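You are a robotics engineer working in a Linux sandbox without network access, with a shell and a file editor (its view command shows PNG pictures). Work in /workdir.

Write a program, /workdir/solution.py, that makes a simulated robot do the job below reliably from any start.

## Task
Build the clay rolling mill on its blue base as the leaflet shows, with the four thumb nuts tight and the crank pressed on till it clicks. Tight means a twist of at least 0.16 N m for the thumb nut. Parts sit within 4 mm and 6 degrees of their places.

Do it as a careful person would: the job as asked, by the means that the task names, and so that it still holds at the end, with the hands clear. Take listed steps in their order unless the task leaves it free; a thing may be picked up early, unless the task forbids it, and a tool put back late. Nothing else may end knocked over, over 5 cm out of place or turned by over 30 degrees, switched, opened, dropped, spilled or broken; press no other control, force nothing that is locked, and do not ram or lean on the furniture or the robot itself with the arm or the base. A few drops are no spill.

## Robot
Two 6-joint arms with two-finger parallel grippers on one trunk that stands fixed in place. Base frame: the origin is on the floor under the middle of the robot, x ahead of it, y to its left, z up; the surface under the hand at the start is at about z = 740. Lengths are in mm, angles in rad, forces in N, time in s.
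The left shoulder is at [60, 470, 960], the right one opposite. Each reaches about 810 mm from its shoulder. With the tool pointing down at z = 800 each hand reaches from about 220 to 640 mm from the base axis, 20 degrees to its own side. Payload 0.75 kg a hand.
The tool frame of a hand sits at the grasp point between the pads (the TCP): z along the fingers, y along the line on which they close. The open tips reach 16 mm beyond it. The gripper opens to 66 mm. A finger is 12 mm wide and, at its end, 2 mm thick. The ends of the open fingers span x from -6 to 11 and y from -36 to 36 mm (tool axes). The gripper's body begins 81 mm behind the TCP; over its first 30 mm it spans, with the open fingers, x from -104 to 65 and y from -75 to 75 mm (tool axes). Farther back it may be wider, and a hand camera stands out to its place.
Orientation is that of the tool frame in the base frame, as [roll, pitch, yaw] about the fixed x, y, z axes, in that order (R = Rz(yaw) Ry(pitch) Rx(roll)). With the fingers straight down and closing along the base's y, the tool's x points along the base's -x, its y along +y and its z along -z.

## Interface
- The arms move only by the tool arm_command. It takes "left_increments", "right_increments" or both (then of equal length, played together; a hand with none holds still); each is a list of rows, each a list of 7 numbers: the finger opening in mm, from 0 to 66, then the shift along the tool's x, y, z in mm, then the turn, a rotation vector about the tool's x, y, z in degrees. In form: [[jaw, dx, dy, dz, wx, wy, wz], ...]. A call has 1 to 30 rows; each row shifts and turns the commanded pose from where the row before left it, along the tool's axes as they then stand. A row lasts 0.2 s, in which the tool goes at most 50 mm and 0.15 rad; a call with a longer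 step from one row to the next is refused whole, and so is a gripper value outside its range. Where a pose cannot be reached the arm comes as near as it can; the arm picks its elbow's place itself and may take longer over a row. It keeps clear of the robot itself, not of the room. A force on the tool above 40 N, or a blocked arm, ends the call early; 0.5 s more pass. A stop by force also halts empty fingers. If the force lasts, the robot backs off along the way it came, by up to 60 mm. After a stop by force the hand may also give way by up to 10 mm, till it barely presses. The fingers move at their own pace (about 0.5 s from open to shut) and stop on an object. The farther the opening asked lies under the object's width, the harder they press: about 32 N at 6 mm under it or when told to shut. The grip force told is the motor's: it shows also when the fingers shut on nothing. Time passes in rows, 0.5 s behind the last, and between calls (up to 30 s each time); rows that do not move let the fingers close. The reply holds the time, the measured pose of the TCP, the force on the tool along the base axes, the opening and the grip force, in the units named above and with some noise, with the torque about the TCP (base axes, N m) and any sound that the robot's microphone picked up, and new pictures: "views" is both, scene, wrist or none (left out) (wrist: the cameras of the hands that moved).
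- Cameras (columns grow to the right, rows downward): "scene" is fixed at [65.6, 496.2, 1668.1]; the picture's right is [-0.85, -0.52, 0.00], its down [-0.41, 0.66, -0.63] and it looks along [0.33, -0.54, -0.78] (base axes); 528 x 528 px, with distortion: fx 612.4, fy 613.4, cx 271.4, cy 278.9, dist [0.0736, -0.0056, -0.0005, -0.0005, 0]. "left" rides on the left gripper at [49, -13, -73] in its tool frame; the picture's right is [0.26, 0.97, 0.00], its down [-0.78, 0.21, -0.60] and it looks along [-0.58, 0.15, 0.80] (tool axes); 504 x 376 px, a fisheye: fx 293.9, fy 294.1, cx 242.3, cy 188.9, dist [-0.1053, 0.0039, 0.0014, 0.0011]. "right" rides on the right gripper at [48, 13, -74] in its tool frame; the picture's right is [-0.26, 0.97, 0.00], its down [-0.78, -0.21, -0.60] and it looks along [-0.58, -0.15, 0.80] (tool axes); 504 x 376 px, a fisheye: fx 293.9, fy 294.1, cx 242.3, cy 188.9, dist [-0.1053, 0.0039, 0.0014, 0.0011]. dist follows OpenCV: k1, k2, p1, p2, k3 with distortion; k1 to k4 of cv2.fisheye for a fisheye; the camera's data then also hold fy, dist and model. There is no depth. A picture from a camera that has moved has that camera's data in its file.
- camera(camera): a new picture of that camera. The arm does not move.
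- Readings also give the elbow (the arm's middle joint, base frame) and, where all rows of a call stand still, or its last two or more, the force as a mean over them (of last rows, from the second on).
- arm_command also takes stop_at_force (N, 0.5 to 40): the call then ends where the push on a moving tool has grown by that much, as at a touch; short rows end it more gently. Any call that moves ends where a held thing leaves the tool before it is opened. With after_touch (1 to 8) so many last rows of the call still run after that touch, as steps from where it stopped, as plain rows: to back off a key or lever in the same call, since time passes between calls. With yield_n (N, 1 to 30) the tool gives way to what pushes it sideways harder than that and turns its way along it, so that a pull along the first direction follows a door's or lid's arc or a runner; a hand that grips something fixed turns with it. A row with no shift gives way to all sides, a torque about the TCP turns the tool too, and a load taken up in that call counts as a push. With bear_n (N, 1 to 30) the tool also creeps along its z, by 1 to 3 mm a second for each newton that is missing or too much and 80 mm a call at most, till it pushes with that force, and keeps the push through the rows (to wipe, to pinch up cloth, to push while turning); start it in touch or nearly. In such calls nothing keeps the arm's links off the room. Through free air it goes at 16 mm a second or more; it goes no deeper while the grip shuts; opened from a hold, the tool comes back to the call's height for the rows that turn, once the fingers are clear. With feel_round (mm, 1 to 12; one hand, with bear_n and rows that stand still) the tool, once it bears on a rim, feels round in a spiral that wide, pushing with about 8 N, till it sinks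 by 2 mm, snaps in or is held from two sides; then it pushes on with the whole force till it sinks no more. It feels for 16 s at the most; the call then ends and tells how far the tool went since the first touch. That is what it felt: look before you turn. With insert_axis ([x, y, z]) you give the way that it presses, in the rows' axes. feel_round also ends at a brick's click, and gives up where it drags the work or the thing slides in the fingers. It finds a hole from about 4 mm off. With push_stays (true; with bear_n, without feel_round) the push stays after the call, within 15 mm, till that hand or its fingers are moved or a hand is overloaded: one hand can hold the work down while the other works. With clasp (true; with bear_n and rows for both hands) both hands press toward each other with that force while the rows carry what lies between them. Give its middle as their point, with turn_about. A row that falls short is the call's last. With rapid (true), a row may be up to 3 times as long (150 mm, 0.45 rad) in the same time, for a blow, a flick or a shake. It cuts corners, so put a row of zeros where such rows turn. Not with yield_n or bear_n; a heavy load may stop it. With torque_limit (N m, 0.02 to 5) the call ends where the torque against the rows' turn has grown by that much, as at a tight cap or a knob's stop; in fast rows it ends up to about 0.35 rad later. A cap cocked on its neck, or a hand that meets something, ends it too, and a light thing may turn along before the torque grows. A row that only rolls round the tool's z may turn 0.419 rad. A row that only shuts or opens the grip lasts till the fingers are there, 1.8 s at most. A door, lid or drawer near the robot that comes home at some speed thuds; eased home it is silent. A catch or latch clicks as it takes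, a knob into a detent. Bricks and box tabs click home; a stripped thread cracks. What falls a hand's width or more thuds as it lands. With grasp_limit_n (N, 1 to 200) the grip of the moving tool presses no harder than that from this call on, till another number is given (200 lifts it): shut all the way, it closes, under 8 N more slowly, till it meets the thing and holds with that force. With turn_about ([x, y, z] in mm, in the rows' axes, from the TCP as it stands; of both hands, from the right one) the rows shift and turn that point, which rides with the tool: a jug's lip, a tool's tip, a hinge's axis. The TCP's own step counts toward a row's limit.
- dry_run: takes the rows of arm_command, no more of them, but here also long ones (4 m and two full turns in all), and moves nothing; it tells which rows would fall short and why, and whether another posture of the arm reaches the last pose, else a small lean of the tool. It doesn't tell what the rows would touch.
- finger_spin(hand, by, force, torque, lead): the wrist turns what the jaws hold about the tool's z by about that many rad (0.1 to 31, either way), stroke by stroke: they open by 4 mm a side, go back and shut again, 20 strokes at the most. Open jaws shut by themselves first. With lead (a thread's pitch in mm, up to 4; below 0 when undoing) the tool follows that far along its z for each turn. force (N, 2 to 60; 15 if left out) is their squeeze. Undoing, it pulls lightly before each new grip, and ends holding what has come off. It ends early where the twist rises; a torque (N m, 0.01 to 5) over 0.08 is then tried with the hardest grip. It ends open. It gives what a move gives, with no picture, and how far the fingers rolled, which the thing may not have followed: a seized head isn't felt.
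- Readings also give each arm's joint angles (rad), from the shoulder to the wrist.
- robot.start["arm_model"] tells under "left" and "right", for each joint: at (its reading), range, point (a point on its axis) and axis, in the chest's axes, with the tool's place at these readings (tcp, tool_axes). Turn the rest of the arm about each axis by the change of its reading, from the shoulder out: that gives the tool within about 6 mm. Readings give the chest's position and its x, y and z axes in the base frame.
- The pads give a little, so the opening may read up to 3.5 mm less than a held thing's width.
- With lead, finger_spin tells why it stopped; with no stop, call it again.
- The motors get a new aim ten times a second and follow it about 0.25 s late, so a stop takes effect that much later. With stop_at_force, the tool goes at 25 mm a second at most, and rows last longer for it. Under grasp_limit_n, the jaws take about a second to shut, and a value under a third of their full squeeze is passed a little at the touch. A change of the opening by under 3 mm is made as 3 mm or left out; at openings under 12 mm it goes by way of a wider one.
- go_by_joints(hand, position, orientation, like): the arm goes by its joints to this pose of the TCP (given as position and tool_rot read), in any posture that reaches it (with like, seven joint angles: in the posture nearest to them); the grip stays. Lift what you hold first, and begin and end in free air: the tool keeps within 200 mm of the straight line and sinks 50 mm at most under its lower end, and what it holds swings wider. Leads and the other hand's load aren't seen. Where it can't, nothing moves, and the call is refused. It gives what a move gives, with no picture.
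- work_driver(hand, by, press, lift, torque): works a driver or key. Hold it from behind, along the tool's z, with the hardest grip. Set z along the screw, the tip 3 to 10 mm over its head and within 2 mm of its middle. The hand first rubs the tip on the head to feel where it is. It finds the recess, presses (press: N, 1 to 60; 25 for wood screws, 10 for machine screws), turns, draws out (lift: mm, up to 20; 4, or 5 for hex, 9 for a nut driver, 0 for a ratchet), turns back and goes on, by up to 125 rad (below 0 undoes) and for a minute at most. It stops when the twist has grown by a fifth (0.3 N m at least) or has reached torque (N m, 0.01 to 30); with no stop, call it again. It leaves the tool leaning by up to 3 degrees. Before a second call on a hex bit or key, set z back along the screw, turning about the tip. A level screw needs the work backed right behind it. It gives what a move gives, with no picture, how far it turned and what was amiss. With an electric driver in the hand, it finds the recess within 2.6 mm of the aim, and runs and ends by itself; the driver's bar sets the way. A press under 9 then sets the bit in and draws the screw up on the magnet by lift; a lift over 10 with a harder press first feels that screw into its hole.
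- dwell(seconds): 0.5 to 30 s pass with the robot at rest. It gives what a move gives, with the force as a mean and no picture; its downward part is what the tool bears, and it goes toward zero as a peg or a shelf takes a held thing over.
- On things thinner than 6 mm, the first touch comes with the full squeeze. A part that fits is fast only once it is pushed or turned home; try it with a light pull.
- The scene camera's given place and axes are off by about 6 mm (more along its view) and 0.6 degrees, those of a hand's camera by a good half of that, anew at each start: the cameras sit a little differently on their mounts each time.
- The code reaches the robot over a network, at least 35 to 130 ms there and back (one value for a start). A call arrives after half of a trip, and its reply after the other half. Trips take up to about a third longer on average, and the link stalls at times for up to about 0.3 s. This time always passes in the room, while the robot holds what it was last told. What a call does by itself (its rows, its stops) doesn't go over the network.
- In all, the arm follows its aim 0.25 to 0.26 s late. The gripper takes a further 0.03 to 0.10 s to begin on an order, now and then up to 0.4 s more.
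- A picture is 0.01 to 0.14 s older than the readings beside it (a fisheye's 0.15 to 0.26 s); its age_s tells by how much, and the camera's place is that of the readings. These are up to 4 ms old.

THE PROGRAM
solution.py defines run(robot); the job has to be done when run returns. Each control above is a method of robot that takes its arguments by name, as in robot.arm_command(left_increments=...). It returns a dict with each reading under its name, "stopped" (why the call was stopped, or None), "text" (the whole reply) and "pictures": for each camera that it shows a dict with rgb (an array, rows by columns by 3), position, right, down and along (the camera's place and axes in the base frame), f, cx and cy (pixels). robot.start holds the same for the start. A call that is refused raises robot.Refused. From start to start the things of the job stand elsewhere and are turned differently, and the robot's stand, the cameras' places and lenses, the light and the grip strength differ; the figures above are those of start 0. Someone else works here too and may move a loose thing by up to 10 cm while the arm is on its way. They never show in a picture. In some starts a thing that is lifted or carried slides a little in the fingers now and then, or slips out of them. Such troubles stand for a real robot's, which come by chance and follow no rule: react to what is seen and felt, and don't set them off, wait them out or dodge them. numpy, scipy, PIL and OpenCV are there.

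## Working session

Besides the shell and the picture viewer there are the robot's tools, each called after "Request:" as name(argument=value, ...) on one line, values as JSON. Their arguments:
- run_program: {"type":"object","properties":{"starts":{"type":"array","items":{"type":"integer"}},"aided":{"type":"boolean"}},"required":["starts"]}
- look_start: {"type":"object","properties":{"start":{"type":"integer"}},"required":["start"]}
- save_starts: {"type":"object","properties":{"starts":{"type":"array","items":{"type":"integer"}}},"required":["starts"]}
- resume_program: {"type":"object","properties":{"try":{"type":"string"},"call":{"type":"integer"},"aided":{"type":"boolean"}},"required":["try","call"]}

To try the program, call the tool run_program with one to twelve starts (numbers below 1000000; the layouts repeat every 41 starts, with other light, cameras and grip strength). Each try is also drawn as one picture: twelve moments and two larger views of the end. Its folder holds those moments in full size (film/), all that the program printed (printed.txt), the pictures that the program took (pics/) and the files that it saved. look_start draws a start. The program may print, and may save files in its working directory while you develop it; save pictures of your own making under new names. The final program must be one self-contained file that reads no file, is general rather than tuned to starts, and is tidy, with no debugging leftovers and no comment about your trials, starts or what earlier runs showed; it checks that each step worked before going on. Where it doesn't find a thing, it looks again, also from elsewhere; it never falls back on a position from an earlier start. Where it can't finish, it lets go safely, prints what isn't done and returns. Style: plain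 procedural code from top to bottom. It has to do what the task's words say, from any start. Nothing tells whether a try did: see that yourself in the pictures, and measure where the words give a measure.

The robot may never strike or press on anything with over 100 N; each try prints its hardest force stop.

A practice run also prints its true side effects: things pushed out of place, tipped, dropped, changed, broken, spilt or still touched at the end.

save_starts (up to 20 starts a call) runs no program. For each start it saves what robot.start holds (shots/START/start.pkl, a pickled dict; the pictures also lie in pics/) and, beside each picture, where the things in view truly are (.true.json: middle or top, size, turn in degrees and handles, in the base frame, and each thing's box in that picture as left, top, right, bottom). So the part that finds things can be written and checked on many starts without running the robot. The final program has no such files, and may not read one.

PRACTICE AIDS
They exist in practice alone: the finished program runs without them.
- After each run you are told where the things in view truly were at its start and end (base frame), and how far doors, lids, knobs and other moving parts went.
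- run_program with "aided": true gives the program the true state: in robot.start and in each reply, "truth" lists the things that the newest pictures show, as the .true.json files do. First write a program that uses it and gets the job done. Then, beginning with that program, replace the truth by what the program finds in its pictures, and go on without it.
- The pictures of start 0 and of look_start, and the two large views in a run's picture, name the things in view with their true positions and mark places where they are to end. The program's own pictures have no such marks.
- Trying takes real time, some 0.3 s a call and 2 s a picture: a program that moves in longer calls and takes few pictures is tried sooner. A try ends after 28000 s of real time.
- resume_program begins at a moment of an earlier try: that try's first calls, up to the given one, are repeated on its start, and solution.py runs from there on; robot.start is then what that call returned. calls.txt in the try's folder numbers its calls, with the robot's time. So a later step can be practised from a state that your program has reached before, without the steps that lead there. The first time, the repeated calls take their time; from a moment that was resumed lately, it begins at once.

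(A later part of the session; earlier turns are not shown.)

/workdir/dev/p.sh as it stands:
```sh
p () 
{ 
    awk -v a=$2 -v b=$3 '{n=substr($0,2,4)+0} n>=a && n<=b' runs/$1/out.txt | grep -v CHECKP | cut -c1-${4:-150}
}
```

```bash
cd /workdir; cat dev/src/h_hands.py
```

```text
# ---------------------------------------------------------------- looking, taking and setting down

# Where the left hand looks from at first: place, bearing and lean. The right hand does the same, mirrored.
SURVEY = [((300, 70, 965), -15, 0), ((390, 120, 965), -50, 5), ((400, 210, 960), 0, -10),
          ((270, 220, 945), 10, -10), ((260, 420, 945), 0, -10), ((420, 420, 950), 0, -10),
          ((520, 320, 960), -25, -10), ((450, 150, 965), -100, 10), ((330, 120, 930), 40, 10)]
PARKED = ((230, 400, 1000), 0, 0)


def sided(arm, p, yaw, lean):
    return pointing(np.multiply(p, (1, arm.side, 1)), arm.side * yaw, lean)


def swing(job, arm, T):
    """Moves by the joints to a pose high over the table."""
    follow(job, arm, np.linspace(arm.joints, joints_of(arm, T), 8)[1:])


def look(job, arm):
    """Takes a picture with a hand's camera and learns from it. A base that has been missed is sought all around."""
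    rest(job, arm, views="wrist")
    view = study(job, arm, job.reply["pictures"][arm.name])
    if job.base.missed > 1:
        steps = range(-105, 106, 35)
        guesses = [shift((x, y, 0)) @ upright(job.base) @ spin(Z * a * DEG)
                   for x, y, a in product(steps, steps, (0, -16, 16)) if np.hypot(x, y) < 125]
        refit(job, view, arm, job.base, guesses, (12, 12, 0), (0, 0, 6))
    map_table(job, arm, view)
    return view


def park(job, arm):
    if apart(arm.read, sided(arm, *PARKED))[0] > 60:
        travel(job, arm, sided(arm, *PARKED), alone=False)


def travel(job, arm, T, alone=True):
    """Brings the tool to T over the top of everything, with the other hand out of the way."""
    for other in job.arms:
        if alone and other is not arm:
            park(job, other)
    realign(job, arm)
    for _ in range(3):
        if follow(job, arm, path_to(job, arm, T), 35 if arm.held is None else 25):
            return
    raise Trouble(f"the {arm.name} arm is held up")


def survey(job):
    """Looks over the whole table with both hands' cameras. Each further survey does so from a little higher up."""
    replies, higher = [], shift(Z * 0.4 * min(job.looks, 100))
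    for arm in job.arms:
        realign(job, arm)
    swing(job, job.arms[1], sided(job.arms[1], *PARKED))
    for arm in job.arms:
        for pose in SURVEY:
            swing(job, arm, higher @ sided(arm, *pose))
            rest(job, arm, views="wrist")
            replies.append((arm, job.reply))
        arm.mount = find_mount(arm, [reply["pictures"][arm.name] for _, reply in replies[-len(SURVEY):]])
        swing(job, arm, sided(arm, *PARKED))
    study_all(job, replies)
    note_reply(job, job.reply)
    if not of_kind(job, BASE):
        raise Trouble("the base is not in sight")
    job.base = of_kind(job, BASE)[0]
    if abs(heading(job.base.pose)) > np.pi / 2:
        put_on_table(job, job.base, job.base.pose @ spin(Z * np.pi), 2, 1)
    rollers = of_kind(job, IDLER)[:1] + of_kind(job, DRIVER)[:1]
    if len(rollers) == 2:
        middle = np.mean([spot(t) for t in rollers], 0)
        add_thing(job, REST, frame(upright(rollers[0])[:3, :3], [*middle[:2], TABLE]), 0, 0)
    find_bounds(job)
    for thing in job.things:
        if not in_work_area(job, spot(thing)):
            forget(job, thing)
    job.last_place.clear()
    return True


def just_seen(job, thing):
    return known(job, thing) and thing.seen_at == job.looks


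def views_of(job, p, heights=(945,)):
    """Poses from which a hand's camera shows a place from different sides, the nearest and easiest first."""
    views, cloud = [], obstacles(job)
    for yaw in range(-180, 180, 60):
        options = []
        for arm, far, lean in product(job.arms, np.subtract(heights, p[2]), (-5, 15, 35, 50)):
            wish = pointing(p, yaw, lean) @ shift((25 + far / 12, 0, -far))
            T = within_reach(arm, wish, FULL_REACH - 22)
            options.append((strain(arm, T) + apart(wish, T)[0] / 8 + abs(yaw) / 60 + far / 20 + lean / 8, arm, T))
        for cost, arm, T in sorted(options, key=lambda o: o[0]):
            if cost < 35 and T[0, 3] > 200 and clearance(job, T, 66, cloud) > 20:
                views.append((cost, arm, T))
                break
    return [view[1:] for view in sorted(views, key=lambda v: v[0])]


def look_from(job, arm, T):
    arm.jaw = 66.0
    travel(job, arm, T)
    return look(job, arm)


def examine(job, kind, p):
    """Looks from three sides, close by, at a place where a thing has turned up, may have fallen or gave trouble."""
    lowest = TABLE + min(2 * kind.radius, 110) + 30
    shots = []
    for arm, T in views_of(job, p, np.arange(lowest, 980, 25))[:3]:
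        view = look_from(job, arm, T)
        shots.append((arm, job.reply, view))
    if len(shots) > 1:
        find_fallen(job, kind, p, shots)


def look_for(job, kind, found, widely):
    """Looks around where a thing of this kind was last, then widely over the table, till found() holds."""
    views = views_of(job, job.last_place[kind.name])[:3] if kind.name in job.last_place and not found() else []
    views += [(arm, shift(Z * up) @ sided(arm, p, yaw + aside, lean))
              for up, aside in ((0, 0), (-35, 40)) for arm in job.arms for p, yaw, lean in SURVEY if widely]
    examined, patches = [], []
    while True:
        for p in [middle_of(t) for t in of_kind(job, kind) if t.doubtful] + ([] if found() else patches):
            if len(examined) < 6 and all(norm(p - q) > 35 for q in examined):
                examined.append(p)
                examine(job, kind, p)
        for thing in of_kind(job, kind):
            thing.doubtful = False
        if found() or not views:
            return found()
        view = look_from(job, *views.pop(0))
        patches = [] if kind is BASE else stray_places(job, view, kind)


def search(job, kind, found):
    if not look_for(job, kind, found, widely=True):
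        raise Lost(f"no {kind.name} is in sight")


def find_base(job):
    job.last_place[BASE.name] = spot(job.base)
    search(job, BASE, lambda: job.base.missed < 2)


def need_mill(job):
    """Makes sure that the last picture showed the base and its parts as expected, unless they were hidden."""
    mill = mill_of(job)
    if max(t.shown for t in mill) > 0.25 and sum(t.shown * (just_seen(job, t) - 0.12) for t in mill) < 0:
        job.base.missed += 2
        raise Trouble("the base is not where it was")


def on_mill(job, thing):
    return (np.abs(apply(inverse(place_of(job.base)), spot(thing))[:2]) < BASE.solids[0].b[:2]).all()


def take(job, thing, way):
    """Takes a thing from where it lies."""
    arm, planned, name = way.arm, place_of(thing), thing.kind.name
    arm.jaw, thing.doubtful = way.jaw, not on_mill(job, thing)
    for back in (65, 25):
        T = backed(place_of(thing) @ way.tool, back)
        if back > 25:
            travel(job, arm, T)
        else:
            glide(job, arm, T)
        look(job, arm)
        if not just_seen(job, thing) or max(apart(planned, place_of(thing)) / np.array([8, 60])) > 1:
            raise Trouble(f"the {name} is not where it was")
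    T = place_of(thing) @ way.tool
    settle(job, arm, backed(T, 25), 1.2, tries=4)
    glide(job, arm, shift(Z) @ T, 8)
    if settle(job, arm, T, 1.0, slack=(0.5, 0.5, 0.6), tries=6) > 4.5:
        glide(job, arm, backed(T, 65))
        raise Trouble(f"the fingers do not get round the {name}")
    off = to_step(inverse(true_pose(arm)) @ T) * [1, 0, 1, 0, 1, 0]
    grip(job, arm, 0)
    if not near_width(arm, way.hold.width):
        grip(job, arm, way.jaw)
        glide(job, arm, backed(T, 65))
        raise Trouble(f"the fingers missed the {name}")
    thing.lay, thing.doubtful = thing.lay if on_mill(job, thing) else place_of(thing), False
    thing.carrier, thing.pose, arm.held, arm.width = arm, from_step(off) @ way.held, thing, way.hold.width
    loosen_in_hand(job, arm, 1.5, 2, afresh=True)
    glide(job, arm, within_reach(arm, shift(Z * 22) @ T), 8)
    check_hand(job, arm)


def loosen_in_hand(job, arm, mm, degrees, afresh=False):
    """A held thing is centred by the pads, but may slide along them and swivel between them."""
    loosen(job, arm.held, (mm, 0.25 * afresh, mm), (0.6 * afresh, degrees, 0.8 * afresh), afresh, true_pose(arm))


def check_hand(job, arm):
    """Takes a look, and finds anew how the thing sits in the fingers."""
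    loosen_in_hand(job, arm, 0.4, 0.7)
    view = look(job, arm)
    slips = [shift((x, 0, z)) @ spin(Y * a * DEG, 12 * Z) for x, z, a in product((0, -6, 6), (0, -6, 6), (0, -12, 12))]
    refit(job, view, arm, arm.held, [S @ arm.held.pose for S in slips], (2.5, 0.2, 2.5), (0.5, 5, 0.5), true_pose(arm))


def let_go(job, arm, opening, back=45):
    """Opens the fingers without a jerk and draws them back."""
    thing, T = arm.held, true_pose(arm)
    grip(job, arm, opening)
    arm.held = None
    put_on_table(job, thing, T @ thing.pose, 2, 2)
    glide(job, arm, backed(true_pose(arm), back), 10)


def feed(job, arm, T, pace=6.0, extra=0.0):
    """Lowers the tool to T, or `extra` farther if it can. Tells how far it falls short."""
    glide(job, arm, shift(-Z * extra) @ T, pace)
    for _ in range(2):
        short = (true_pose(arm) - T)[2, 3]
        if short > 1:
            nudge(job, arm, correction(arm, shift(Z * max(0, short - 5)) @ T, np.zeros(3), (0.5, 0.5, 0.5))[0])
    return (true_pose(arm) - T)[2, 3]


def way_down(job, arm, goal):
    """Where, at or near the goal, the held thing can come to stand, and the small tilt with which it has to land."""
    thing, anew = arm.held, goal is not arm.held.lay
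    shifts = [0 * X] + [s * 10 * axis for s, axis in product(PAIR, (X, Y)) if anew]
    goals = [(T, extra + abs(a) / 4 + norm(v) / 2) for a, v in product((0, 12, -12), shifts)
             for T, extra in alike_goals(thing.kind, shift(v) @ spin(Z * a * DEG, goal[:3, 3]) @ goal)]
    for degrees in (0, 6, -6):
        tilt = spin(Y * degrees * DEG, thing.pose[:3, 3])
        way = way_to_put(job, arm, goals, inverse(tilt @ thing.pose), arm.width + 6, obstacles(job), grace=2.5)
        if way.cost < np.inf:
            return way.goal, tilt
    if anew:
        raise Trouble(f"the {thing.kind.name} cannot be set down as it is held")
    return goal, np.eye(4)


def set_down(job, arm, goal):
    """Stands the held thing on the table. Any place but the one it came from has to be still free."""
    thing, anew = arm.held, goal is not arm.held.lay
    goal, tilt = way_down(job, arm, goal)
    travel(job, arm, within_reach(arm, shift(Z * 20) @ goal @ inverse(tilt @ thing.pose)))
    check_hand(job, arm)
    if anew and distance(thing.kind.solids, apply(inverse(goal), obstacles(job))).min() < 2:
        raise Trouble(f"there is no room for the {thing.kind.name}")
    T = goal @ inverse(tilt @ thing.pose)
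    settle(job, arm, shift(Z * 12) @ T, 2, tries=3)
    if feed(job, arm, T, extra=1.5) > 6 and anew:
        raise Trouble(f"the {thing.kind.name} does not come down on the table")
    let_go(job, arm, arm.width + 10)
    put_on_table(job, thing, frame(goal[:3, :3], [*spot(thing)[:2], goal[2, 3]]), 2, 3)
    look(job, arm)


def move_part(job, way):
    way.thing.moves += 1
    take(job, way.thing, way.take)
    set_down(job, way.take.arm, way.goal)


def empty_hands(job):
    """Puts back whatever a hand still holds."""
    for arm in job.arms:
        if arm.held is not None:
            set_down(job, arm, arm.held.lay)
```

```bash
cd /workdir; cat dev/src/i_task.py
```

```text
# ---------------------------------------------------------------- the job

def both_to(job, poses, pace=6.0):
    """Moves both tools at once, in step, on straight lines."""
    count = int(max(apart(arm.aim, T)[0] for arm, T in zip(job.arms, poses)) / pace) + 1
    moves = []
    for arm, T in zip(job.arms, poses):
        path = [joints_for(arm, between(arm.aim, T, (k + 1) / count)) for k in range(count)]
        moves.append((arm, aims_along(arm, path)))
        arm.aim = T
    return play(job, moves)


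def draw_base(job, route):
    """Takes the base by its two near studs and slides it along the route."""
    holds = [stud_hold(job, arm, route) for arm in job.arms]
    if any(hold is None for hold in holds):
        raise Trouble("the hands cannot get at the base's studs")
    for arm, hold in zip(job.arms, holds):
        arm.jaw = 26.0
        travel(job, arm, backed(place_of(job.base) @ hold, 75), alone=arm is job.arms[0])
        look(job, arm)
        need_mill(job)
        if apart(route[0], place_of(job.base))[0] > 15:
            return
        glide(job, arm, backed(place_of(job.base) @ hold, 40))
        settle(job, arm, backed(place_of(job.base) @ hold, 40), 1.5)
        glide(job, arm, place_of(job.base) @ hold, 8)
        settle(job, arm, place_of(job.base) @ hold, 1.0)
    for arm in job.arms:
        grip(job, arm, 0)
        arm.aim = true_pose(arm)
    if all(near_width(arm, 8) for arm in job.arms):
        aimed = here = upright(job.base)
        holds = [inverse(here) @ true_pose(arm) for arm in job.arms]
        for goal in route[1:]:
            for _ in range(9):
                miss = goal[:3, 3] - here[:3, 3]
                if norm(miss) < 4 and abs(heading(here)) < 1.5 * DEG or apart(aimed, here)[0] > 45:
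                    break
                aimed = shift(miss * min(1, 45 / norm(miss))) @ aimed @ spin(-0.6 * Z * heading(here))
                ended = both_to(job, [aimed @ hold for hold in holds])
                left, right = (true_pose(arm)[:3, 3] for arm in job.arms)
                spans = [holds[0][:3, 3] - holds[1][:3, 3], left - right]
                R = turn(Z * np.diff([np.arctan2(v[1], v[0]) for v in spans])[0])
                middle = (left + right - R @ (holds[0][:3, 3] + holds[1][:3, 3])) / 2
                here = frame(R, [*middle[:2], TABLE])
                if not ended:
                    aimed = here
                    for arm in job.arms:
                        arm.aim = true_pose(arm)
        both_to(job, [true_pose(arm) for arm in job.arms])
        put_on_table(job, job.base, here, 5, 3)
    for arm in job.arms:
        grip(job, arm, 26)
    for arm in job.arms:
        glide(job, arm, backed(true_pose(arm), 75))
        look(job, arm)
    for arm in job.arms:
        park(job, arm)


def persist(job, tries, step, *arguments):
    """Repeats a step till it tells that it is done. After a mishap it starts anew from what is seen."""
    trouble = Trouble("it takes too many steps")
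    for _ in range(tries):
        try:
            empty_hands(job)
            if step(job, *arguments):
                return
        except Lost:
            raise
        except Trouble as mishap:
            trouble = mishap
    raise trouble


def bring_base_near(job):
    """One step toward having the base where both hands can work on it upright."""
    find_base(job)
    if job.route is None or apart(job.route[0], place_of(job.base))[0] > 15:
        job.route = route_for_base(job)
    if awkwardness(job, upright(job.base)) < awkwardness(job, job.route[-1]) + 1.5:
        return True
    for kind in KINDS[1:]:
        search(job, kind, lambda: all_there(job, kind))
    way = next_clearing(job, job.route)
    if way is None:
        draw_base(job, job.route)
    else:
        move_part(job, way)
    return False


# ---------------------------------------------------------------- fitting the parts

ROLL_END, PITCH, TIGHT = 2.8, 1.25, 0.3


def tool_for(job, arm, seat, distance_out):
    """Where the tool stands when the part that it holds is that far from its seat."""
    return place_of(job.base) @ shift(seat.out * distance_out) @ seat.goal @ inverse(arm.held.pose)


def way_left(job, seat, thing):
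    return seat.out @ (inverse(place_of(job.base)) @ place_of(thing) - seat.goal)[:3, 3]


def aim_at_seat(job, arm, seat):
    """Chooses how the held part is to sit, from how it lies in the fingers now."""
    way = way_to_fit(job, arm, seat, place_of(job.base), inverse(arm.held.pose), arm.width, obstacles(job), 2.5)
    if way.cost == np.inf:
        raise Trouble(f"the {seat.kind.name} cannot be fitted as it is held")
    seat.goal, seat.drop = inverse(place_of(job.base)) @ way.goal, way.drop


def back_out(job, arm, seat):
    """Gives up on a part that does not go in. Its like may be in the seat already."""
    seat.doubtful = seat.kind.count > 1
    glide(job, arm, tool_for(job, arm, seat, seat.entry + 22), 8)
    raise Trouble(f"the {seat.kind.name} does not go in")


def rub_on(job, arm, seat):
    """Bears the crank's hub lightly on the end of the shaft and rubs it round. Tells whether it has slipped on."""
    glide(job, arm, tool_for(job, arm, seat, 9), 3)
    for k in range(9):
        left, aside = way_left(job, seat, arm.held), 0.5 * np.sqrt(k) * turn(Y * 2.4 * k)[:, 2]
        if left < 13.7:
            return True
        T = shift(aside) @ tool_for(job, arm, seat, left)
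        nudge(job, arm, correction(arm, T, arm.held.pose[:3, 3], (0.3,) * 3)[0])
    return False


def start_part(job, arm, seat):
    """Brings the held part onto its studs or its shaft, or into its grooves. Tells how far it has still to go."""
    depth = 9 if seat.kind in (NUT, CRANK) else max(seat.drop, seat.entry - 14)
    u, v = across(seat.out)
    for aside in (0 * u, 0 * u, u, -u, v, -v):
        glide(job, arm, tool_for(job, arm, seat, seat.entry + 5), 8)
        if settle(job, arm, tool_for(job, arm, seat, seat.entry + 5), 1.0, arm.held.pose[:3, 3], tries=5) > 8:
            break
        check_hand(job, arm)
        aside = shift(1.5 * aside)
        settle(job, arm, aside @ tool_for(job, arm, seat, seat.entry + 4), 0.4, arm.held.pose[:3, 3])
        if seat.kind is CRANK:
            entered = rub_on(job, arm, seat)
        else:
            entered = feed(job, arm, aside @ tool_for(job, arm, seat, depth), 3) < 3.5
        if entered:
            return depth
    back_out(job, arm, seat)


def tuck_board(job, arm, seat):
    """Dips a corner of the board's foot into the pocket, slides it into the pocket's corner and stands it up."""
    def tipped(corner, share, inset, depth):
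        low = seat.pose[:3, 3] + corner * (9.5, 29.5, 0)
        tilt = spin(share * np.array([-2.5 * corner[1], 5 * corner[0], 0]) * DEG, low)
        aside = shift((1.1 - inset) * corner + (seat.entry - depth) * Z)
        return place_of(job.base) @ aside @ tilt @ seat.goal @ inverse(arm.held.pose)

    corners = [np.array([s, t, 0]) for s in PAIR for t in PAIR]
    corners.sort(key=lambda corner: strain(arm, tipped(corner, 1, 3, -5), 2.5))
    at_first = arm.held.pose
    for corner in corners[0], corners[0], corners[1]:
        glide(job, arm, tipped(corner, 1, 3, -6), 8)
        settle(job, arm, tipped(corner, 1, 3, -6), 1.0, arm.held.pose[:3, 3], tries=5)
        check_hand(job, arm)
        settle(job, arm, tipped(corner, 1, 3, -3), 0.5, arm.held.pose[:3, 3])
        for stage in (1, 3, 3), (1, -2, 4.5), (0.6, -0.5, 7.5), (0, 1.1, 8.5):
            feed(job, arm, tipped(corner, *stage), 2)
        check_hand(job, arm)
        if way_left(job, seat, arm.held) < 3:
            return 0
        if apart(at_first, arm.held.pose)[1] > 8:
            break
    back_out(job, arm, seat)


def hand_over(job, arm, seat, pose):
    """From now on the base carries the seat's part. The work on it may have moved the base a little."""
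    arm.held, seat.part = None, seat.part or arm.held
    seat.part.carrier, seat.part.pose = job.base, pose
    loosen(job, job.base, (0.5, 0.5, 0), (0, 0, 0.3))
    loosen(job, seat.part, (0.7, 0.7, 1.5), 0.7, afresh=True)


def lower_part(job, arm, seat, depth):
    """Lowers a block, a roller or a board and lets it go. A block is kept outward, where it passes the roller's end."""
    outward = place_of(job.base)[:3, 1] * np.sign(seat.pose[1, 3])
    for aside in (1.2, 3, 4.5):
        short = 0
        while depth > seat.drop and short < 3.5:
            depth = max(seat.drop, depth - 30)
            short = feed(job, arm, shift(aside * outward) @ tool_for(job, arm, seat, depth), 8)
        if short < 3.5 or aside == 4.5:
            break
        depth += short + 8
        glide(job, arm, shift((aside + 1.5) * outward) @ tool_for(job, arm, seat, depth), 4)
    centred = tool_for(job, arm, seat, way_left(job, seat, arm.held))
    ease(job, arm)
    grip(job, arm, arm.width + (12 if clearance(job, true_pose(arm), arm.width + 12, obstacles(job)) > 1.5 else 6))
    hand_over(job, arm, seat, seat.goal)
    glide(job, arm, backed(centred, 25), 10)


def draw_tight(job, arm):
    """Turns a nut on in small steps, as long as the fingers stay on it. Tells whether the twist has come to TIGHT."""
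    twists, start = [0], true_pose(arm)
    while len(twists) < 12 and arm.joints[5] < ROLL_END + 0.1 and apart(start, true_pose(arm))[0] < 4:
        roll(job, arm, joints_of(arm, arm.command)[5] + 3 * DEG)
        twists.append(job.reply[arm.name + "_torque"][2])
        if min(twists[-2:]) > TIGHT - 0.05 and max(twists[-2:]) > TIGHT:
            return True
    return False


def nut_height(seat):
    return seat.part.pose[2, 3] - seat.pose[2, 3]


def over_nut(job, arm, seat, height):
    """The tool upright on a stud's axis, that high over the cap, and turned as it is now."""
    here = true_pose(arm)
    return frame(turn(np.cross(Z, here[:3, 2])) @ here[:3, :3], apply(place_of(job.base) @ seat.pose, Z * height))


def over_cap(job, arm, seat):
    return (true_pose(arm) - place_of(job.base) @ seat.pose)[2, 3]


def grip_nut(job, arm, seat):
    """Turns the open fingers back, clear above the nut on its stud, and takes it anew. Tells whether they hold it."""
    for _ in range(3):
        glide(job, arm, over_nut(job, arm, seat, 44 + nut_height(seat)), 10)
        roll(job, arm, -ROLL_END)
        look(job, arm)
        need_mill(job)
        low = 24 + 0.7 * nut_height(seat)
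        settle(job, arm, over_nut(job, arm, seat, low + 19), 1.0, slack=(0.5, 0.5, 2), tries=3)
        glide(job, arm, over_nut(job, arm, seat, low), 7)
        settle(job, arm, over_nut(job, arm, seat, low), 1.2, slack=(0.5, 0.5, 1.2), tries=4)
        if -3.5 < over_cap(job, arm, seat) - low < 4.5:
            ease(job, arm)
            grip(job, arm, 0)
            return near_width(arm, 25)
    return False


def tighten(job, arm, seat, height):
    """Runs the nut that the fingers hold on its stud down the thread, stroke by stroke, and draws it tight."""
    for _ in range(16):
        before, start = arm.joints[5], true_pose(arm)
        met = not roll(job, arm, ROLL_END, 0.4 if height > 3.5 else 0.2, torque_limit=0.12)
        if arm.held is not None and apart(start, true_pose(arm))[0] > 8:
            back_out(job, arm, seat)
        seat.tight = met and over_cap(job, arm, seat) > 19.5 and draw_tight(job, arm)
        height -= PITCH * (arm.joints[5] - before) / (2 * np.pi)
        grip(job, arm, 37)
        realign(job, arm)
        hand_over(job, arm, seat, shift(Z * max(height, 0)) @ seat.pose)
        if seat.tight:
            return
        if not grip_nut(job, arm, seat):
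            break
        height = nut_height(seat)
    grip(job, arm, 37)


def press_crank(job, arm, seat):
    """Presses the crank along its shaft, straight and ever harder, till it clicks, and lets it go."""
    hub, inward, job.clicked = arm.held.pose[:3, 3], -place_of(job.base)[:3, :3] @ seat.out, False
    for _ in range(8):
        left = way_left(job, seat, arm.held)
        if left > 2 and not job.clicked:
            nudge(job, arm, correction(arm, tool_for(job, arm, seat, left - 2.5), hub, (0.5,) * 3)[0])
    for force in range(6, 32, 2):
        left = way_left(job, seat, arm.held)
        if -30 < left < 9 and not job.clicked:
            push(job, arm, tool_for(job, arm, seat, left), hub, force * inward)
    ease(job, arm)
    slid = -way_left(job, seat, arm.held)
    if slid > 2:
        put_on_table(job, job.base, shift(slid * inward) @ job.base.pose, 1.5 + slid / 5, 1 + slid / 8)
    if not job.clicked:
        glide(job, arm, tool_for(job, arm, seat, seat.entry + 15), 5)
        raise Trouble("the crank does not click")
    grip(job, arm, 14)
    hand_over(job, arm, seat, seat.goal)
    glide(job, arm, shift(-3 * Y) @ backed(true_pose(arm), 25), 8)


def sits(job, arm, seat):
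    """Takes a look, and tells whether the part is in its seat rather than hung up above it or gone."""
    if seat.kind is CRANK:
        guesses = [seat.pose @ spin(Y * a * DEG) for a in range(0, 360, 12)]
    else:
        guesses = [shift(Z * up) @ seat.goal @ spin(7 * DEG * tilt)
                   for up in (0, 4, 8, 14, *range(20, int(seat.entry) + 5, 8)) for tilt in (0 * X, X, -X, Y, -Y)]
    refit(job, look(job, arm), arm, seat.part, guesses, 1.5, 3)
    off, axis = inverse(seat.goal) @ seat.part.pose, 1 if seat.kind in (IDLER, DRIVER, CRANK) else 2
    return just_seen(job, seat.part) and norm(off[:3, 3]) < 4.5 and off[axis, axis] > np.cos(6 * DEG)


def check_seat(job, arm, seat):
    """Draws the hand back and looks at a fitted part from up to three places. One that does not sit is loose again."""
    glide(job, arm, shift(Z * 30) @ true_pose(arm))
    thing, views = seat.part, views_of(job, spot(seat.part))[:2]
    while not sits(job, arm, seat):
        if not views:
            need_mill(job)
            if not just_seen(job, thing):
                seat.part = None
                forget(job, thing)
            elif seat.kind is not NUT:
                seat.part, thing.pose, thing.carrier = None, place_of(thing), None
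                loosen(job, thing, 2, 2, afresh=True)
            raise Trouble(f"the {seat.kind.name} does not sit in its place")
        arm, T = views.pop(0)
        arm.jaw = 66.0
        travel(job, arm, T)
        hand_over(job, arm, seat, seat.goal)
    seat.done = seat.kind is not NUT or seat.tight


def fit_part(job, arm, seat):
    """Brings the held part to its seat, leaves it there and makes sure that it sits."""
    aim_at_seat(job, arm, seat)
    travel(job, arm, tool_for(job, arm, seat, seat.entry + 22))
    check_hand(job, arm)
    need_mill(job)
    aim_at_seat(job, arm, seat)
    if apart(true_pose(arm), tool_for(job, arm, seat, seat.entry + 22))[1] > 25:
        travel(job, arm, tool_for(job, arm, seat, seat.entry + 22))
    depth = tuck_board(job, arm, seat) if seat.kind is BOARD else start_part(job, arm, seat)
    if seat.kind is NUT:
        tighten(job, arm, seat, 7.0)
    elif seat.kind is CRANK:
        press_crank(job, arm, seat)
    else:
        lower_part(job, arm, seat, depth)
    check_seat(job, arm, seat)


def return_to_seat(job, seat):
    """Goes back to a nut that is not tight, or sees whether a part that fell over its seat has dropped into it."""
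    find_base(job)
    site, cloud = place_of(job.base), obstacles(job, seat.part)
    _, arm, hold = fitting_holds(job, seat, site, cloud)[0]
    T = way_to_fit(job, arm, seat, site, hold.tool, hold.width, cloud).goal @ hold.tool
    arm.jaw, seat.goal = 42.0 if seat.kind is NUT else 66.0, seat.pose
    seat.part = seat.part or add_thing(job, seat.kind, seat.pose, 1, 1)
    hand_over(job, arm, seat, seat.pose)
    travel(job, arm, backed(T, 50))
    if seat.kind is NUT:
        sits(job, arm, seat)
        if just_seen(job, seat.part) and grip_nut(job, arm, seat):
            tighten(job, arm, seat, nut_height(seat))
        grip(job, arm, 37)
    check_seat(job, arm, seat)


def fill_seat(job, seat):
    """One step toward having a part in this seat."""
    fallen, job.fallen, p = job.fallen, None, apply(place_of(job.base), seat.pose[:3, 3])
    over_seat = fallen is seat.kind and norm((job.last_place[fallen.name] - p)[:2]) < 15
    if seat.part is not None or seat.doubtful or over_seat and seat.kind is not CRANK:
        seat.doubtful = False
        return_to_seat(job, seat)
        return seat.done
    if fallen is not None:
        look_for(job, fallen, lambda: all_there(job, fallen), widely=False)
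    if seat is job.seats[0] and not bring_base_near(job):
        return False
    find_base(job)
    search(job, seat.kind, lambda: loose(job, seat.kind))
    thing = max(loose(job, seat.kind), key=lambda t: on_mill(job, t))
    site, cloud = place_of(job.base), obstacles(job, thing)
    fitting = fitting_holds(job, seat, site, cloud)
    way = direct_way(job, seat.kind, place_of(thing), [] if stance_of(thing).then else fitting, cloud)
    if way.cost < np.inf:
        take(job, thing, way)
        fit_part(job, way.arm, seat)
        return seat.done
    way = next_move(job, thing, fitting, mill_cloud(job, site, seat), NO_POINTS)
    if way.cost == np.inf:
        thing.doubtful = not on_mill(job, thing)
        raise Trouble(f"no hand gets hold of the {seat.kind.name}")
    move_part(job, way)
    return False


def begin(robot):
    arms = [make_arm(robot.start, name) for name in ("left", "right")]
    return Record(robot=robot, arms=arms, seats=make_seats(), things=[], base=None, route=None, looks=0,
                  edge=195, leaflet=(700, 0), last_place={}, fallen=None, clicked=False,
                  watched=np.zeros(len(GRID)), bare=np.zeros(len(GRID)))


def clear_hands(job):
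    for arm in job.arms:
        park(job, arm)
    return True


def run(robot):
    job = begin(robot)
    try:
        persist(job, 3, survey)
        for seat in job.seats:
            if not seat.done:
                persist(job, 40 if seat is job.seats[0] else 14, fill_seat, seat)
    except Exception as trouble:
        print(f"Stopped: {trouble}. Not fitted:", ", ".join(seat.kind.name for seat in job.seats if not seat.done))
    try:
        persist(job, 3, clear_hands)
    except Trouble as trouble:
        print(f"The hands are not clear: {trouble}.")
```

```bash
cd /workdir; . dev/p.sh; p 055_start65 600 870 170 | head -170
```

```text
[ 601]         roll True -159.9 tz 0.02
[ 602]         look l gap37.0 dri103:0.9/0.9/s1.2 fee93:1.0/1.0/s1.2 fee127:0.9/1.0/s1.0 spa95:0.6/0.9/s0.9 cap119:0.9/0.9/s1.7 thu106:0.7/0.8/s1.1
[ 604]         settle [ 0.6 -0.4 -1. ] [-0.6 -0.  -0.1] F [-7.7  8.3  0.3]
[ 605]         settle [-0.4 -0.2  0.5] [-0.1  0.1 -0. ] F [ 1.4 -2.7  5.3]
[ 607]         grip l 0 gap 24.4 force 33.7
[ 608]         roll True 159.8 tz 0.07
[ 609]         grip l 37 gap 37.4 force 0.1
[ 612]         roll True -159.8 tz -0.03
[ 613]         look l gap37.4 dri103:0.9/0.9/s1.1 fee93:1.0/1.0/s1.3 fee127:0.9/1.0/s1.6 spa95:0.6/0.9/s0.8 cap119:0.9/0.9/s1.4 thu106:0.8/0.9/s1.2
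[ 614]         settle [ 0.4 -0.3 -3.1] [-0.1 -0.  -0.3] F [ 0.7 -0.7  4.2]
[ 615]         settle [ 0.6 -0.7  0.8] [-0.  -0.2  0. ] F [ 1.5 -2.2  5.4]
[ 617]         grip l 0 gap 24.8 force 33.2
[ 618]         roll True 160.3 tz 0.03
[ 619]         grip l 37 gap 37.6 force 0.0
[ 622]         roll True -159.6 tz -0.06
[ 623]         look l gap37.6 dri103:0.9/0.9/s0.9 fee93:1.0/1.0/s1.6 fee127:1.0/1.0/s1.5 spa95:0.6/0.9/s0.8 cap119:0.9/0.9/s1.6 thu106:0.8/0.9/s1.4
[ 624]         settle [ 0.1 -0.5 -0.1] [-0.3  0.1 -0.3] F [ 2.2 -1.6  5.4]
[ 625]         settle [ 0.5 -0.5  1. ] [-0.1  0.1  0. ] F [ 1.4 -3.2  5.4]
[ 627]         grip l 0 gap 25.0 force 33.3
[ 628]         roll False -69.7 tz -0.14
[ 629]         roll True -68.6 tz 0.28
[ 630]         roll True -65.8 tz 0.21
[ 631]         roll True -62.7 tz 0.12
[ 632]         roll True -59.5 tz 0.14
[ 633]         roll True -57.1 tz 0.36
[ 634]         roll True -54.2 tz 0.32
[ 635]         grip l 37 gap 37.2 force 0.1
[ 638]       look l gap37.2 dri103:0.8/0.9/s4.3 fee93:0.9/1.0/s3.8 cap119:0.7/0.8/s1.8 cap128:1.0/1.0/s4.5 thu106:0.9/1.0/s1.6
[ 638]   SEATED thumb nut seen True [-0.1 -0.1 -0.7 -0.  -0.1 60. ]
[ 638] fill_seat seat:thumb nut[-27.   66.2 113. ]
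[ 638]   move_part move(thumb nut#207@[376. 354. 753.]up[-1.   0.3  0. ]v0.0 c1.9 to [360. 320. 740.])
[ 638]     take thumb nut#207@[376. 354. 753.]up[-1.   0.3  0. ]v0.0 way(left c0.1 lean-40 at[-4.6  0.  20.5] jaw39)
[ 640]       !! arm_command stopped: None | left hand out of reach, approached as far as the arm can: row 28 (row 28: the arm would meet the robot's body; short by 7.0 mm
[ 642]       !! arm_command stopped: None | left hand out of reach, approached as far as the arm can: row 1 (row 1: the arm would meet the robot's body; short by 14.0 mm 
[ 644]       !! arm_command stopped: None | left hand out of reach, approached as far as the arm can: row 1 (row 1: the arm would meet the robot's body; short by 14.0 mm 
[ 645]       TROUBLE the left arm is held up
[ 645] fill_seat seat:thumb nut[-27.   66.2 113. ]
[ 645]   examine  [368.1 349.7 753.2]
[ 648]     look l gap65.9 thu207:1.0/1.0/s2.1
[ 651]     look l gap65.9 bas92:0.7/1.0/s1.4 thu207:1.0/0.9/s2.5
[ 654]     look l gap65.9 thu207:0.8/0.9/s2.2
[ 654]     FALLEN thumb nut [368. 350. 753.] thumb nut#247@[376. 354. 754.]up[-1.  0. -0.]v0.0 [(11.1, 0, 0), (11.0, 0, 0), (10.8, 0, 1), (10.6, 0, 1)]
[ 654]   move_part move(thumb nut#247@[376. 354. 754.]up[-1.  0. -0.]v0.0 c1.9 to [360. 320. 740.])
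[ 654]     take thumb nut#247@[376. 354. 754.]up[-1.  0. -0.]v0.0 way(left c0.1 lean-40 at[-4.6  0.  20.5] jaw39)
[ 657]       !! arm_command stopped: None | left hand out of reach, approached as far as the arm can: row 6 (row 6: the arm would meet the robot's body; short by 9.0 mm a
[ 659]       !! arm_command stopped: None | left hand out of reach, approached as far as the arm can: row 1 (row 1: the arm would meet the robot's body; short by 19.0 mm 
[ 661]       !! arm_command stopped: None | left hand out of reach, approached as far as the arm can: row 1 (row 1: the arm would meet the robot's body; short by 19.0 mm 
[ 662]       TROUBLE the left arm is held up
[ 662] fill_seat seat:thumb nut[-27.   66.2 113. ]
[ 662]   examine  [368.2 349.2 753.9]
[ 665]     look l gap65.9 thu247:1.0/1.0/s1.3
[ 668]     look l gap65.9 bas92:0.7/1.0/s0.9 thu247:1.0/0.9/s1.9
[ 671]     look l gap65.9 thu247:0.9/0.9/s1.5
[ 671]     FALLEN thumb nut [368. 349. 754.] thumb nut#268@[376. 354. 754.]up[-1. -0. -0.]v0.0 [(11.1, 0, 0), (11.1, 0, 0), (10.8, 0, 1), (10.7, 0, 1)]
[ 671]   move_part move(thumb nut#268@[376. 354. 754.]up[-1. -0. -0.]v0.0 c1.9 to [360. 320. 740.])
[ 671]     take thumb nut#268@[376. 354. 754.]up[-1. -0. -0.]v0.0 way(left c0.1 lean-40 at[-4.6  0.  20.5] jaw39)
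[ 674]       !! arm_command stopped: None | left hand out of reach, approached as far as the arm can: row 6 (row 6: the arm would meet the robot's body; short by 7.0 mm a
[ 676]       !! arm_command stopped: None | left hand out of reach, approached as far as the arm can: row 1 (row 1: the arm would meet the robot's body; short by 19.0 mm 
[ 678]       !! arm_command stopped: None | left hand out of reach, approached as far as the arm can: row 1 (row 1: the arm would meet the robot's body; short by 18.0 mm 
[ 679]       TROUBLE the left arm is held up
[ 679] fill_seat seat:thumb nut[-27.   66.2 113. ]
[ 679]   examine  [368.2 349.4 753.8]
[ 682]     look l gap65.9 thu268:1.0/1.0/s1.1
[ 685]     look l gap65.9 bas92:0.7/1.0/s1.0 thu268:1.0/0.9/s1.8
[ 688]     look l gap65.9 thu268:0.7/0.9/s1.3
[ 688]     FALLEN thumb nut [368. 349. 754.] thumb nut#289@[377. 354. 754.]up[-1. -0. -0.]v0.0 [(11.0, 0, 0), (10.9, 0, 0), (10.8, 0, 1), (10.6, 0, 1)]
[ 688]   move_part move(thumb nut#289@[377. 354. 754.]up[-1. -0. -0.]v0.0 c1.9 to [360. 320. 740.])
[ 688]     take thumb nut#289@[377. 354. 754.]up[-1. -0. -0.]v0.0 way(left c0.1 lean-40 at[-4.6  0.  20.5] jaw39)
[ 691]       !! arm_command stopped: None | left hand out of reach, approached as far as the arm can: row 6 (row 6: the arm would meet the robot's body; short by 6.0 mm a
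[ 693]       !! arm_command stopped: None | left hand out of reach, approached as far as the arm can: row 1 (row 1: the arm would meet the robot's body; short by 19.0 mm 
[ 695]       !! arm_command stopped: None | left hand out of reach, approached as far as the arm can: row 1 (row 1: the arm would meet the robot's body; short by 20.0 mm 
[ 696]       TROUBLE the left arm is held up
[ 696] fill_seat seat:thumb nut[-27.   66.2 113. ]
[ 696]   examine  [368.4 349.4 753.8]
[ 699]     look l gap65.9 thu289:1.0/1.0/s1.3
[ 702]     look l gap65.9 bas92:0.7/1.0/s0.9 thu289:1.0/0.9/s1.7
[ 705]     look l gap65.9 thu289:0.8/0.9/s1.6
[ 705]     FALLEN thumb nut [368. 349. 754.] thumb nut#310@[377. 354. 754.]up[-1.  0. -0.]v0.0 [(11.0, 0, 0), (11.0, 0, 0), (10.9, 0, 1), (10.7, 0, 1)]
[ 705]   move_part move(thumb nut#310@[377. 354. 754.]up[-1.  0. -0.]v0.0 c1.9 to [360. 320. 740.])
[ 705]     take thumb nut#310@[377. 354. 754.]up[-1.  0. -0.]v0.0 way(left c0.1 lean-40 at[-4.6  0.  20.5] jaw39)
[ 708]       !! arm_command stopped: None | left hand out of reach, approached as far as the arm can: row 6 (row 6: the arm would meet the robot's body; short by 9.0 mm a
[ 710]       !! arm_command stopped: None | left hand out of reach, approached as far as the arm can: row 1 (row 1: the arm would meet the robot's body; short by 19.0 mm 
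[ 712]       !! arm_command stopped: None | left hand out of reach, approached as far as the arm can: row 1 (row 1: the arm would meet the robot's body; short by 15.0 mm 
[ 713]       TROUBLE the left arm is held up
[ 713] fill_seat seat:thumb nut[-27.   66.2 113. ]
[ 713]   examine  [368.5 349.4 753.9]
[ 716]     look l gap65.9 thu310:1.0/1.0/s1.3
[ 719]     look l gap65.9 bas92:0.7/1.0/s0.9 thu310:1.0/0.9/s1.6
[ 722]     look l gap65.9 thu310:0.8/0.9/s1.1
[ 722]     FALLEN thumb nut [369. 349. 754.] thumb nut#331@[377. 354. 754.]up[-1. -0. -0.]v0.0 [(11.1, 0, 0), (11.0, 0, 0), (10.8, 0, 1), (10.8, 0, 1)]
[ 722]   move_part move(thumb nut#331@[377. 354. 754.]up[-1. -0. -0.]v0.0 c1.9 to [360. 320. 740.])
[ 722]     take thumb nut#331@[377. 354. 754.]up[-1. -0. -0.]v0.0 way(left c0.1 lean-40 at[-4.6  0.  20.5] jaw39)
[ 725]       !! arm_command stopped: None | left hand out of reach, approached as far as the arm can: row 6 (row 6: the arm would meet the robot's body; short by 6.0 mm a
[ 727]       !! arm_command stopped: None | left hand out of reach, approached as far as the arm can: row 1 (row 1: the arm would meet the robot's body; short by 19.0 mm 
[ 729]       !! arm_command stopped: None | left hand out of reach, approached as far as the arm can: row 1 (row 1: the arm would meet the robot's body; short by 20.0 mm 
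[ 730]       TROUBLE the left arm is held up
[ 730] fill_seat seat:thumb nut[-27.   66.2 113. ]
[ 730]   examine  [368.4 349.5 753.9]
[ 733]     look l gap65.9 thu331:1.0/1.0/s1.1
[ 736]     look l gap65.9 bas92:0.8/1.0/s0.7 thu331:1.0/0.9/s1.6
[ 739]     look l gap65.9 thu331:0.9/1.0/s1.2
[ 739]     FALLEN thumb nut [368. 350. 754.] thumb nut#352@[377. 354. 754.]up[-1. -0. -0.]v0.0 [(11.3, 0, 0), (11.2, 0, 0), (10.9, 0, 1), (10.9, 0, 1)]
[ 739]   move_part move(thumb nut#352@[377. 354. 754.]up[-1. -0. -0.]v0.0 c1.9 to [360. 320. 740.])
[ 739]     take thumb nut#352@[377. 354. 754.]up[-1. -0. -0.]v0.0 way(left c0.1 lean-40 at[-4.6  0.  20.5] jaw39)
[ 742]       !! arm_command stopped: None | left hand out of reach, approached as far as the arm can: row 6 (row 6: the arm would meet the robot's body; short by 8.0 mm a
[ 744]       !! arm_command stopped: None | left hand out of reach, approached as far as the arm can: row 1 (row 1: the arm would meet the robot's body; short by 18.0 mm 
[ 746]       !! arm_command stopped: None | left hand out of reach, approached as far as the arm can: row 1 (row 1: the arm would meet the robot's body; short by 16.0 mm 
[ 747]       TROUBLE the left arm is held up
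[ 747] fill_seat seat:thumb nut[-27.   66.2 113. ]
[ 747]   examine  [368.6 349.6 753.7]
[ 750]     look l gap65.9 thu352:1.0/1.0/s0.9
[ 753]     look l gap65.9 bas92:0.7/1.0/s0.6 thu352:1.0/0.9/s1.4
[ 756]     look l gap65.9 thu352:0.8/1.0/s1.5
[ 756]     FALLEN thumb nut [369. 350. 754.] thumb nut#373@[377. 354. 754.]up[-1. -0. -0.]v0.0 [(11.2, 0, 0), (11.1, 0, 0), (10.9, 0, 1), (10.8, 0, 1)]
[ 756]   move_part move(thumb nut#373@[377. 354. 754.]up[-1. -0. -0.]v0.0 c1.9 to [360. 320. 740.])
[ 756]     take thumb nut#373@[377. 354. 754.]up[-1. -0. -0.]v0.0 way(left c0.1 lean-40 at[-4.6  0.  20.5] jaw39)
[ 759]       !! arm_command stopped: None | left hand out of reach, approached as far as the arm can: row 6 (row 6: the arm would meet the robot's body; short by 11.0 mm 
[ 761]       !! arm_command stopped: None | left hand out of reach, approached as far as the arm can: row 1 (row 1: the arm would meet the robot's body; short by 16.0 mm 
[ 763]       !! arm_command stopped: None | left hand out of reach, approached as far as the arm can: row 1 (row 1: the arm would meet the robot's body; short by 16.0 mm 
[ 764]       TROUBLE the left arm is held up
[ 764] fill_seat seat:thumb nut[-27.   66.2 113. ]
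[ 764]   examine  [368.8 349.4 753.8]
[ 767]     look l gap65.9 thu373:1.0/1.0/s1.0
[ 770]     look l gap65.9 bas92:0.7/1.0/s0.9 thu373:1.0/0.9/s1.5
[ 773]     look l gap65.9 thu373:0.8/1.0/s1.1
[ 773]     FALLEN thumb nut [369. 349. 754.] thumb nut#394@[377. 354. 754.]up[-1. -0. -0.]v0.0 [(11.1, 0, 0), (11.0, 0, 0), (10.9, 0, 1), (10.7, 0, 1)]
[ 773]   move_part move(thumb nut#394@[377. 354. 754.]up[-1. -0. -0.]v0.0 c1.9 to [360. 320. 740.])
[ 773]     take thumb nut#394@[377. 354. 754.]up[-1. -0. -0.]v0.0 way(left c0.1 lean-40 at[-4.6  0.  20.5] jaw39)
[ 776]       !! arm_command stopped: None | left hand out of reach, approached as far as the arm can: row 6 (row 6: the arm would meet the robot's body; short by 6.0 mm a
[ 778]       !! arm_command stopped: None | left hand out of reach, approached as far as the arm can: row 1 (row 1: the arm would meet the robot's body; short by 19.0 mm 
[ 780]       !! arm_command stopped: None | left hand out of reach, approached as far as the arm can: row 1 (row 1: the arm would meet the robot's body; short by 20.0 mm 
[ 781]       TROUBLE the left arm is held up
[ 781] fill_seat seat:thumb nut[-27.   66.2 113. ]
[ 781]   examine  [368.9 349.6 753.6]
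[ 784]     look l gap65.9 thu394:1.0/1.0/s1.3
[ 787]     look l gap65.9 bas92:0.8/1.0/s0.4 thu394:1.0/0.9/s1.6
[ 790]     look l gap65.9 thu394:0.8/0.9/s0.9
[ 790]     FALLEN thumb nut [369. 350. 754.] thumb nut#415@[377. 354. 754.]up[-1. -0. -0.]v0.0 [(11.0, 0, 0), (10.7, 0, 1), (10.7, 0, 1), (5.6, 9, 0)]
[ 790]   move_part move(thumb nut#415@[377. 354. 754.]up[-1. -0. -0.]v0.0 c1.9 to [360. 320. 740.])
[ 790]     take thumb nut#415@[377. 354. 754.]up[-1. -0. -0.]v0.0 way(left c0.1 lean-40 at[-4.6  0.  20.5] jaw39)
[ 793]       !! arm_command stopped: None | left hand out of reach, approached as far as the arm can: row 6 (row 6: the arm would meet the robot's body; short by 8.0 mm a
[ 795]       !! arm_command stopped: None | left hand out of reach, approached as far as the arm can: row 1 (row 1: the arm would meet the robot's body; short by 21.0 mm 
[ 797]       !! arm_command stopped: None | left hand out of reach, approached as far as the arm can: row 1 (row 1: the arm would meet the robot's body; short by 20.0 mm 
[ 798]       TROUBLE the left arm is held up
[ 798] fill_seat seat:thumb nut[-27.   66.2 113. ]
[ 798]   examine  [368.7 349.8 753.6]
[ 801]     look l gap65.9 thu415:1.0/1.0/s1.2
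[ 804]     look l gap65.9 bas92:0.7/0.9/s0.5 thu415:1.0/0.9/s2.0
[ 807]     look l gap65.9 thu415:0.8/1.0/s1.0
[ 807]     FALLEN thumb nut [369. 350. 754.] thumb nut#436@[377. 354. 754.]up[-1.  0. -0.]v0.0 [(11.1, 0, 0), (11.1, 0, 0), (10.7, 0, 1), (5.7, 6, 0)]
[ 807]   move_part move(thumb nut#436@[377. 354. 754.]up[-1.  0. -0.]v0.0 c1.9 to [360. 320. 740.])
[ 807]     take thumb nut#436@[377. 354. 754.]up[-1.  0. -0.]v0.0 way(left c0.1 lean-40 at[-4.6  0.  20.5] jaw39)
[ 810]       !! arm_command stopped: None | left hand out of reach, approached as far as the arm can: row 6 (row 6: the arm would meet the robot's body; short by 8.0 mm a
[ 812]       !! arm_command stopped: None | left hand out of reach, approached as far as the arm can: row 1 (row 1: the arm would meet the robot's body; short by 22.0 mm 
[ 814]       !! arm_command stopped: None | left hand out of reach, approached as far as the arm can: row 1 (row 1: the arm would meet the robot's body; short by 20.0 mm 
[ 815]       TROUBLE the left arm is held up
[ 815] fill_seat seat:thumb nut[-27.   66.2 113. ]
[ 815]   examine  [369.1 349.6 753.7]
[ 818]     look l gap65.9 thu436:1.0/1.0/s1.0
[ 821]     look l gap65.9 bas92:0.7/1.0/s0.4 thu436:1.0/0.9/s1.5
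[ 824]     look l gap65.9 thu436:0.7/0.9/s0.8
[ 824]     FALLEN thumb nut [369. 350. 754.] thumb nut#457@[377. 354. 754.]up[-1. -0. -0.]v0.0 [(11.0, 0, 0), (11.0, 0, 0), (10.8, 0, 1), (10.6, -1, 1)]
[ 824]   move_part move(thumb nut#457@[377. 354. 754.]up[-1. -0. -0.]v0.0 c1.9 to [360. 320. 740.])
[ 824]     take thumb nut#457@[377. 354. 754.]up[-1. -0. -0.]v0.0 way(left c0.1 lean-40 at[-4.6  0.  20.5] jaw39)
[ 827]       !! arm_command stopped: None | left hand out of reach, approached as far as the arm can: row 6 (row 6: the arm would meet the robot's body; short by 7.0 mm a
[ 829]       !! arm_command stopped: None | left hand out of reach, approached as far as the arm can: row 1 (row 1: the arm would meet the robot's body; short by 21.0 mm 
[ 831]       !! arm_command stopped: None | left hand out of reach, approached as far as the arm can: row 1 (row 1: the arm would meet the robot's body; short by 15.0 mm 
[ 832]       TROUBLE the left arm is held up
[ 832] fill_seat seat:thumb nut[-27.   66.2 113. ]
[ 832]   examine  [369.2 349.8 753.5]
```

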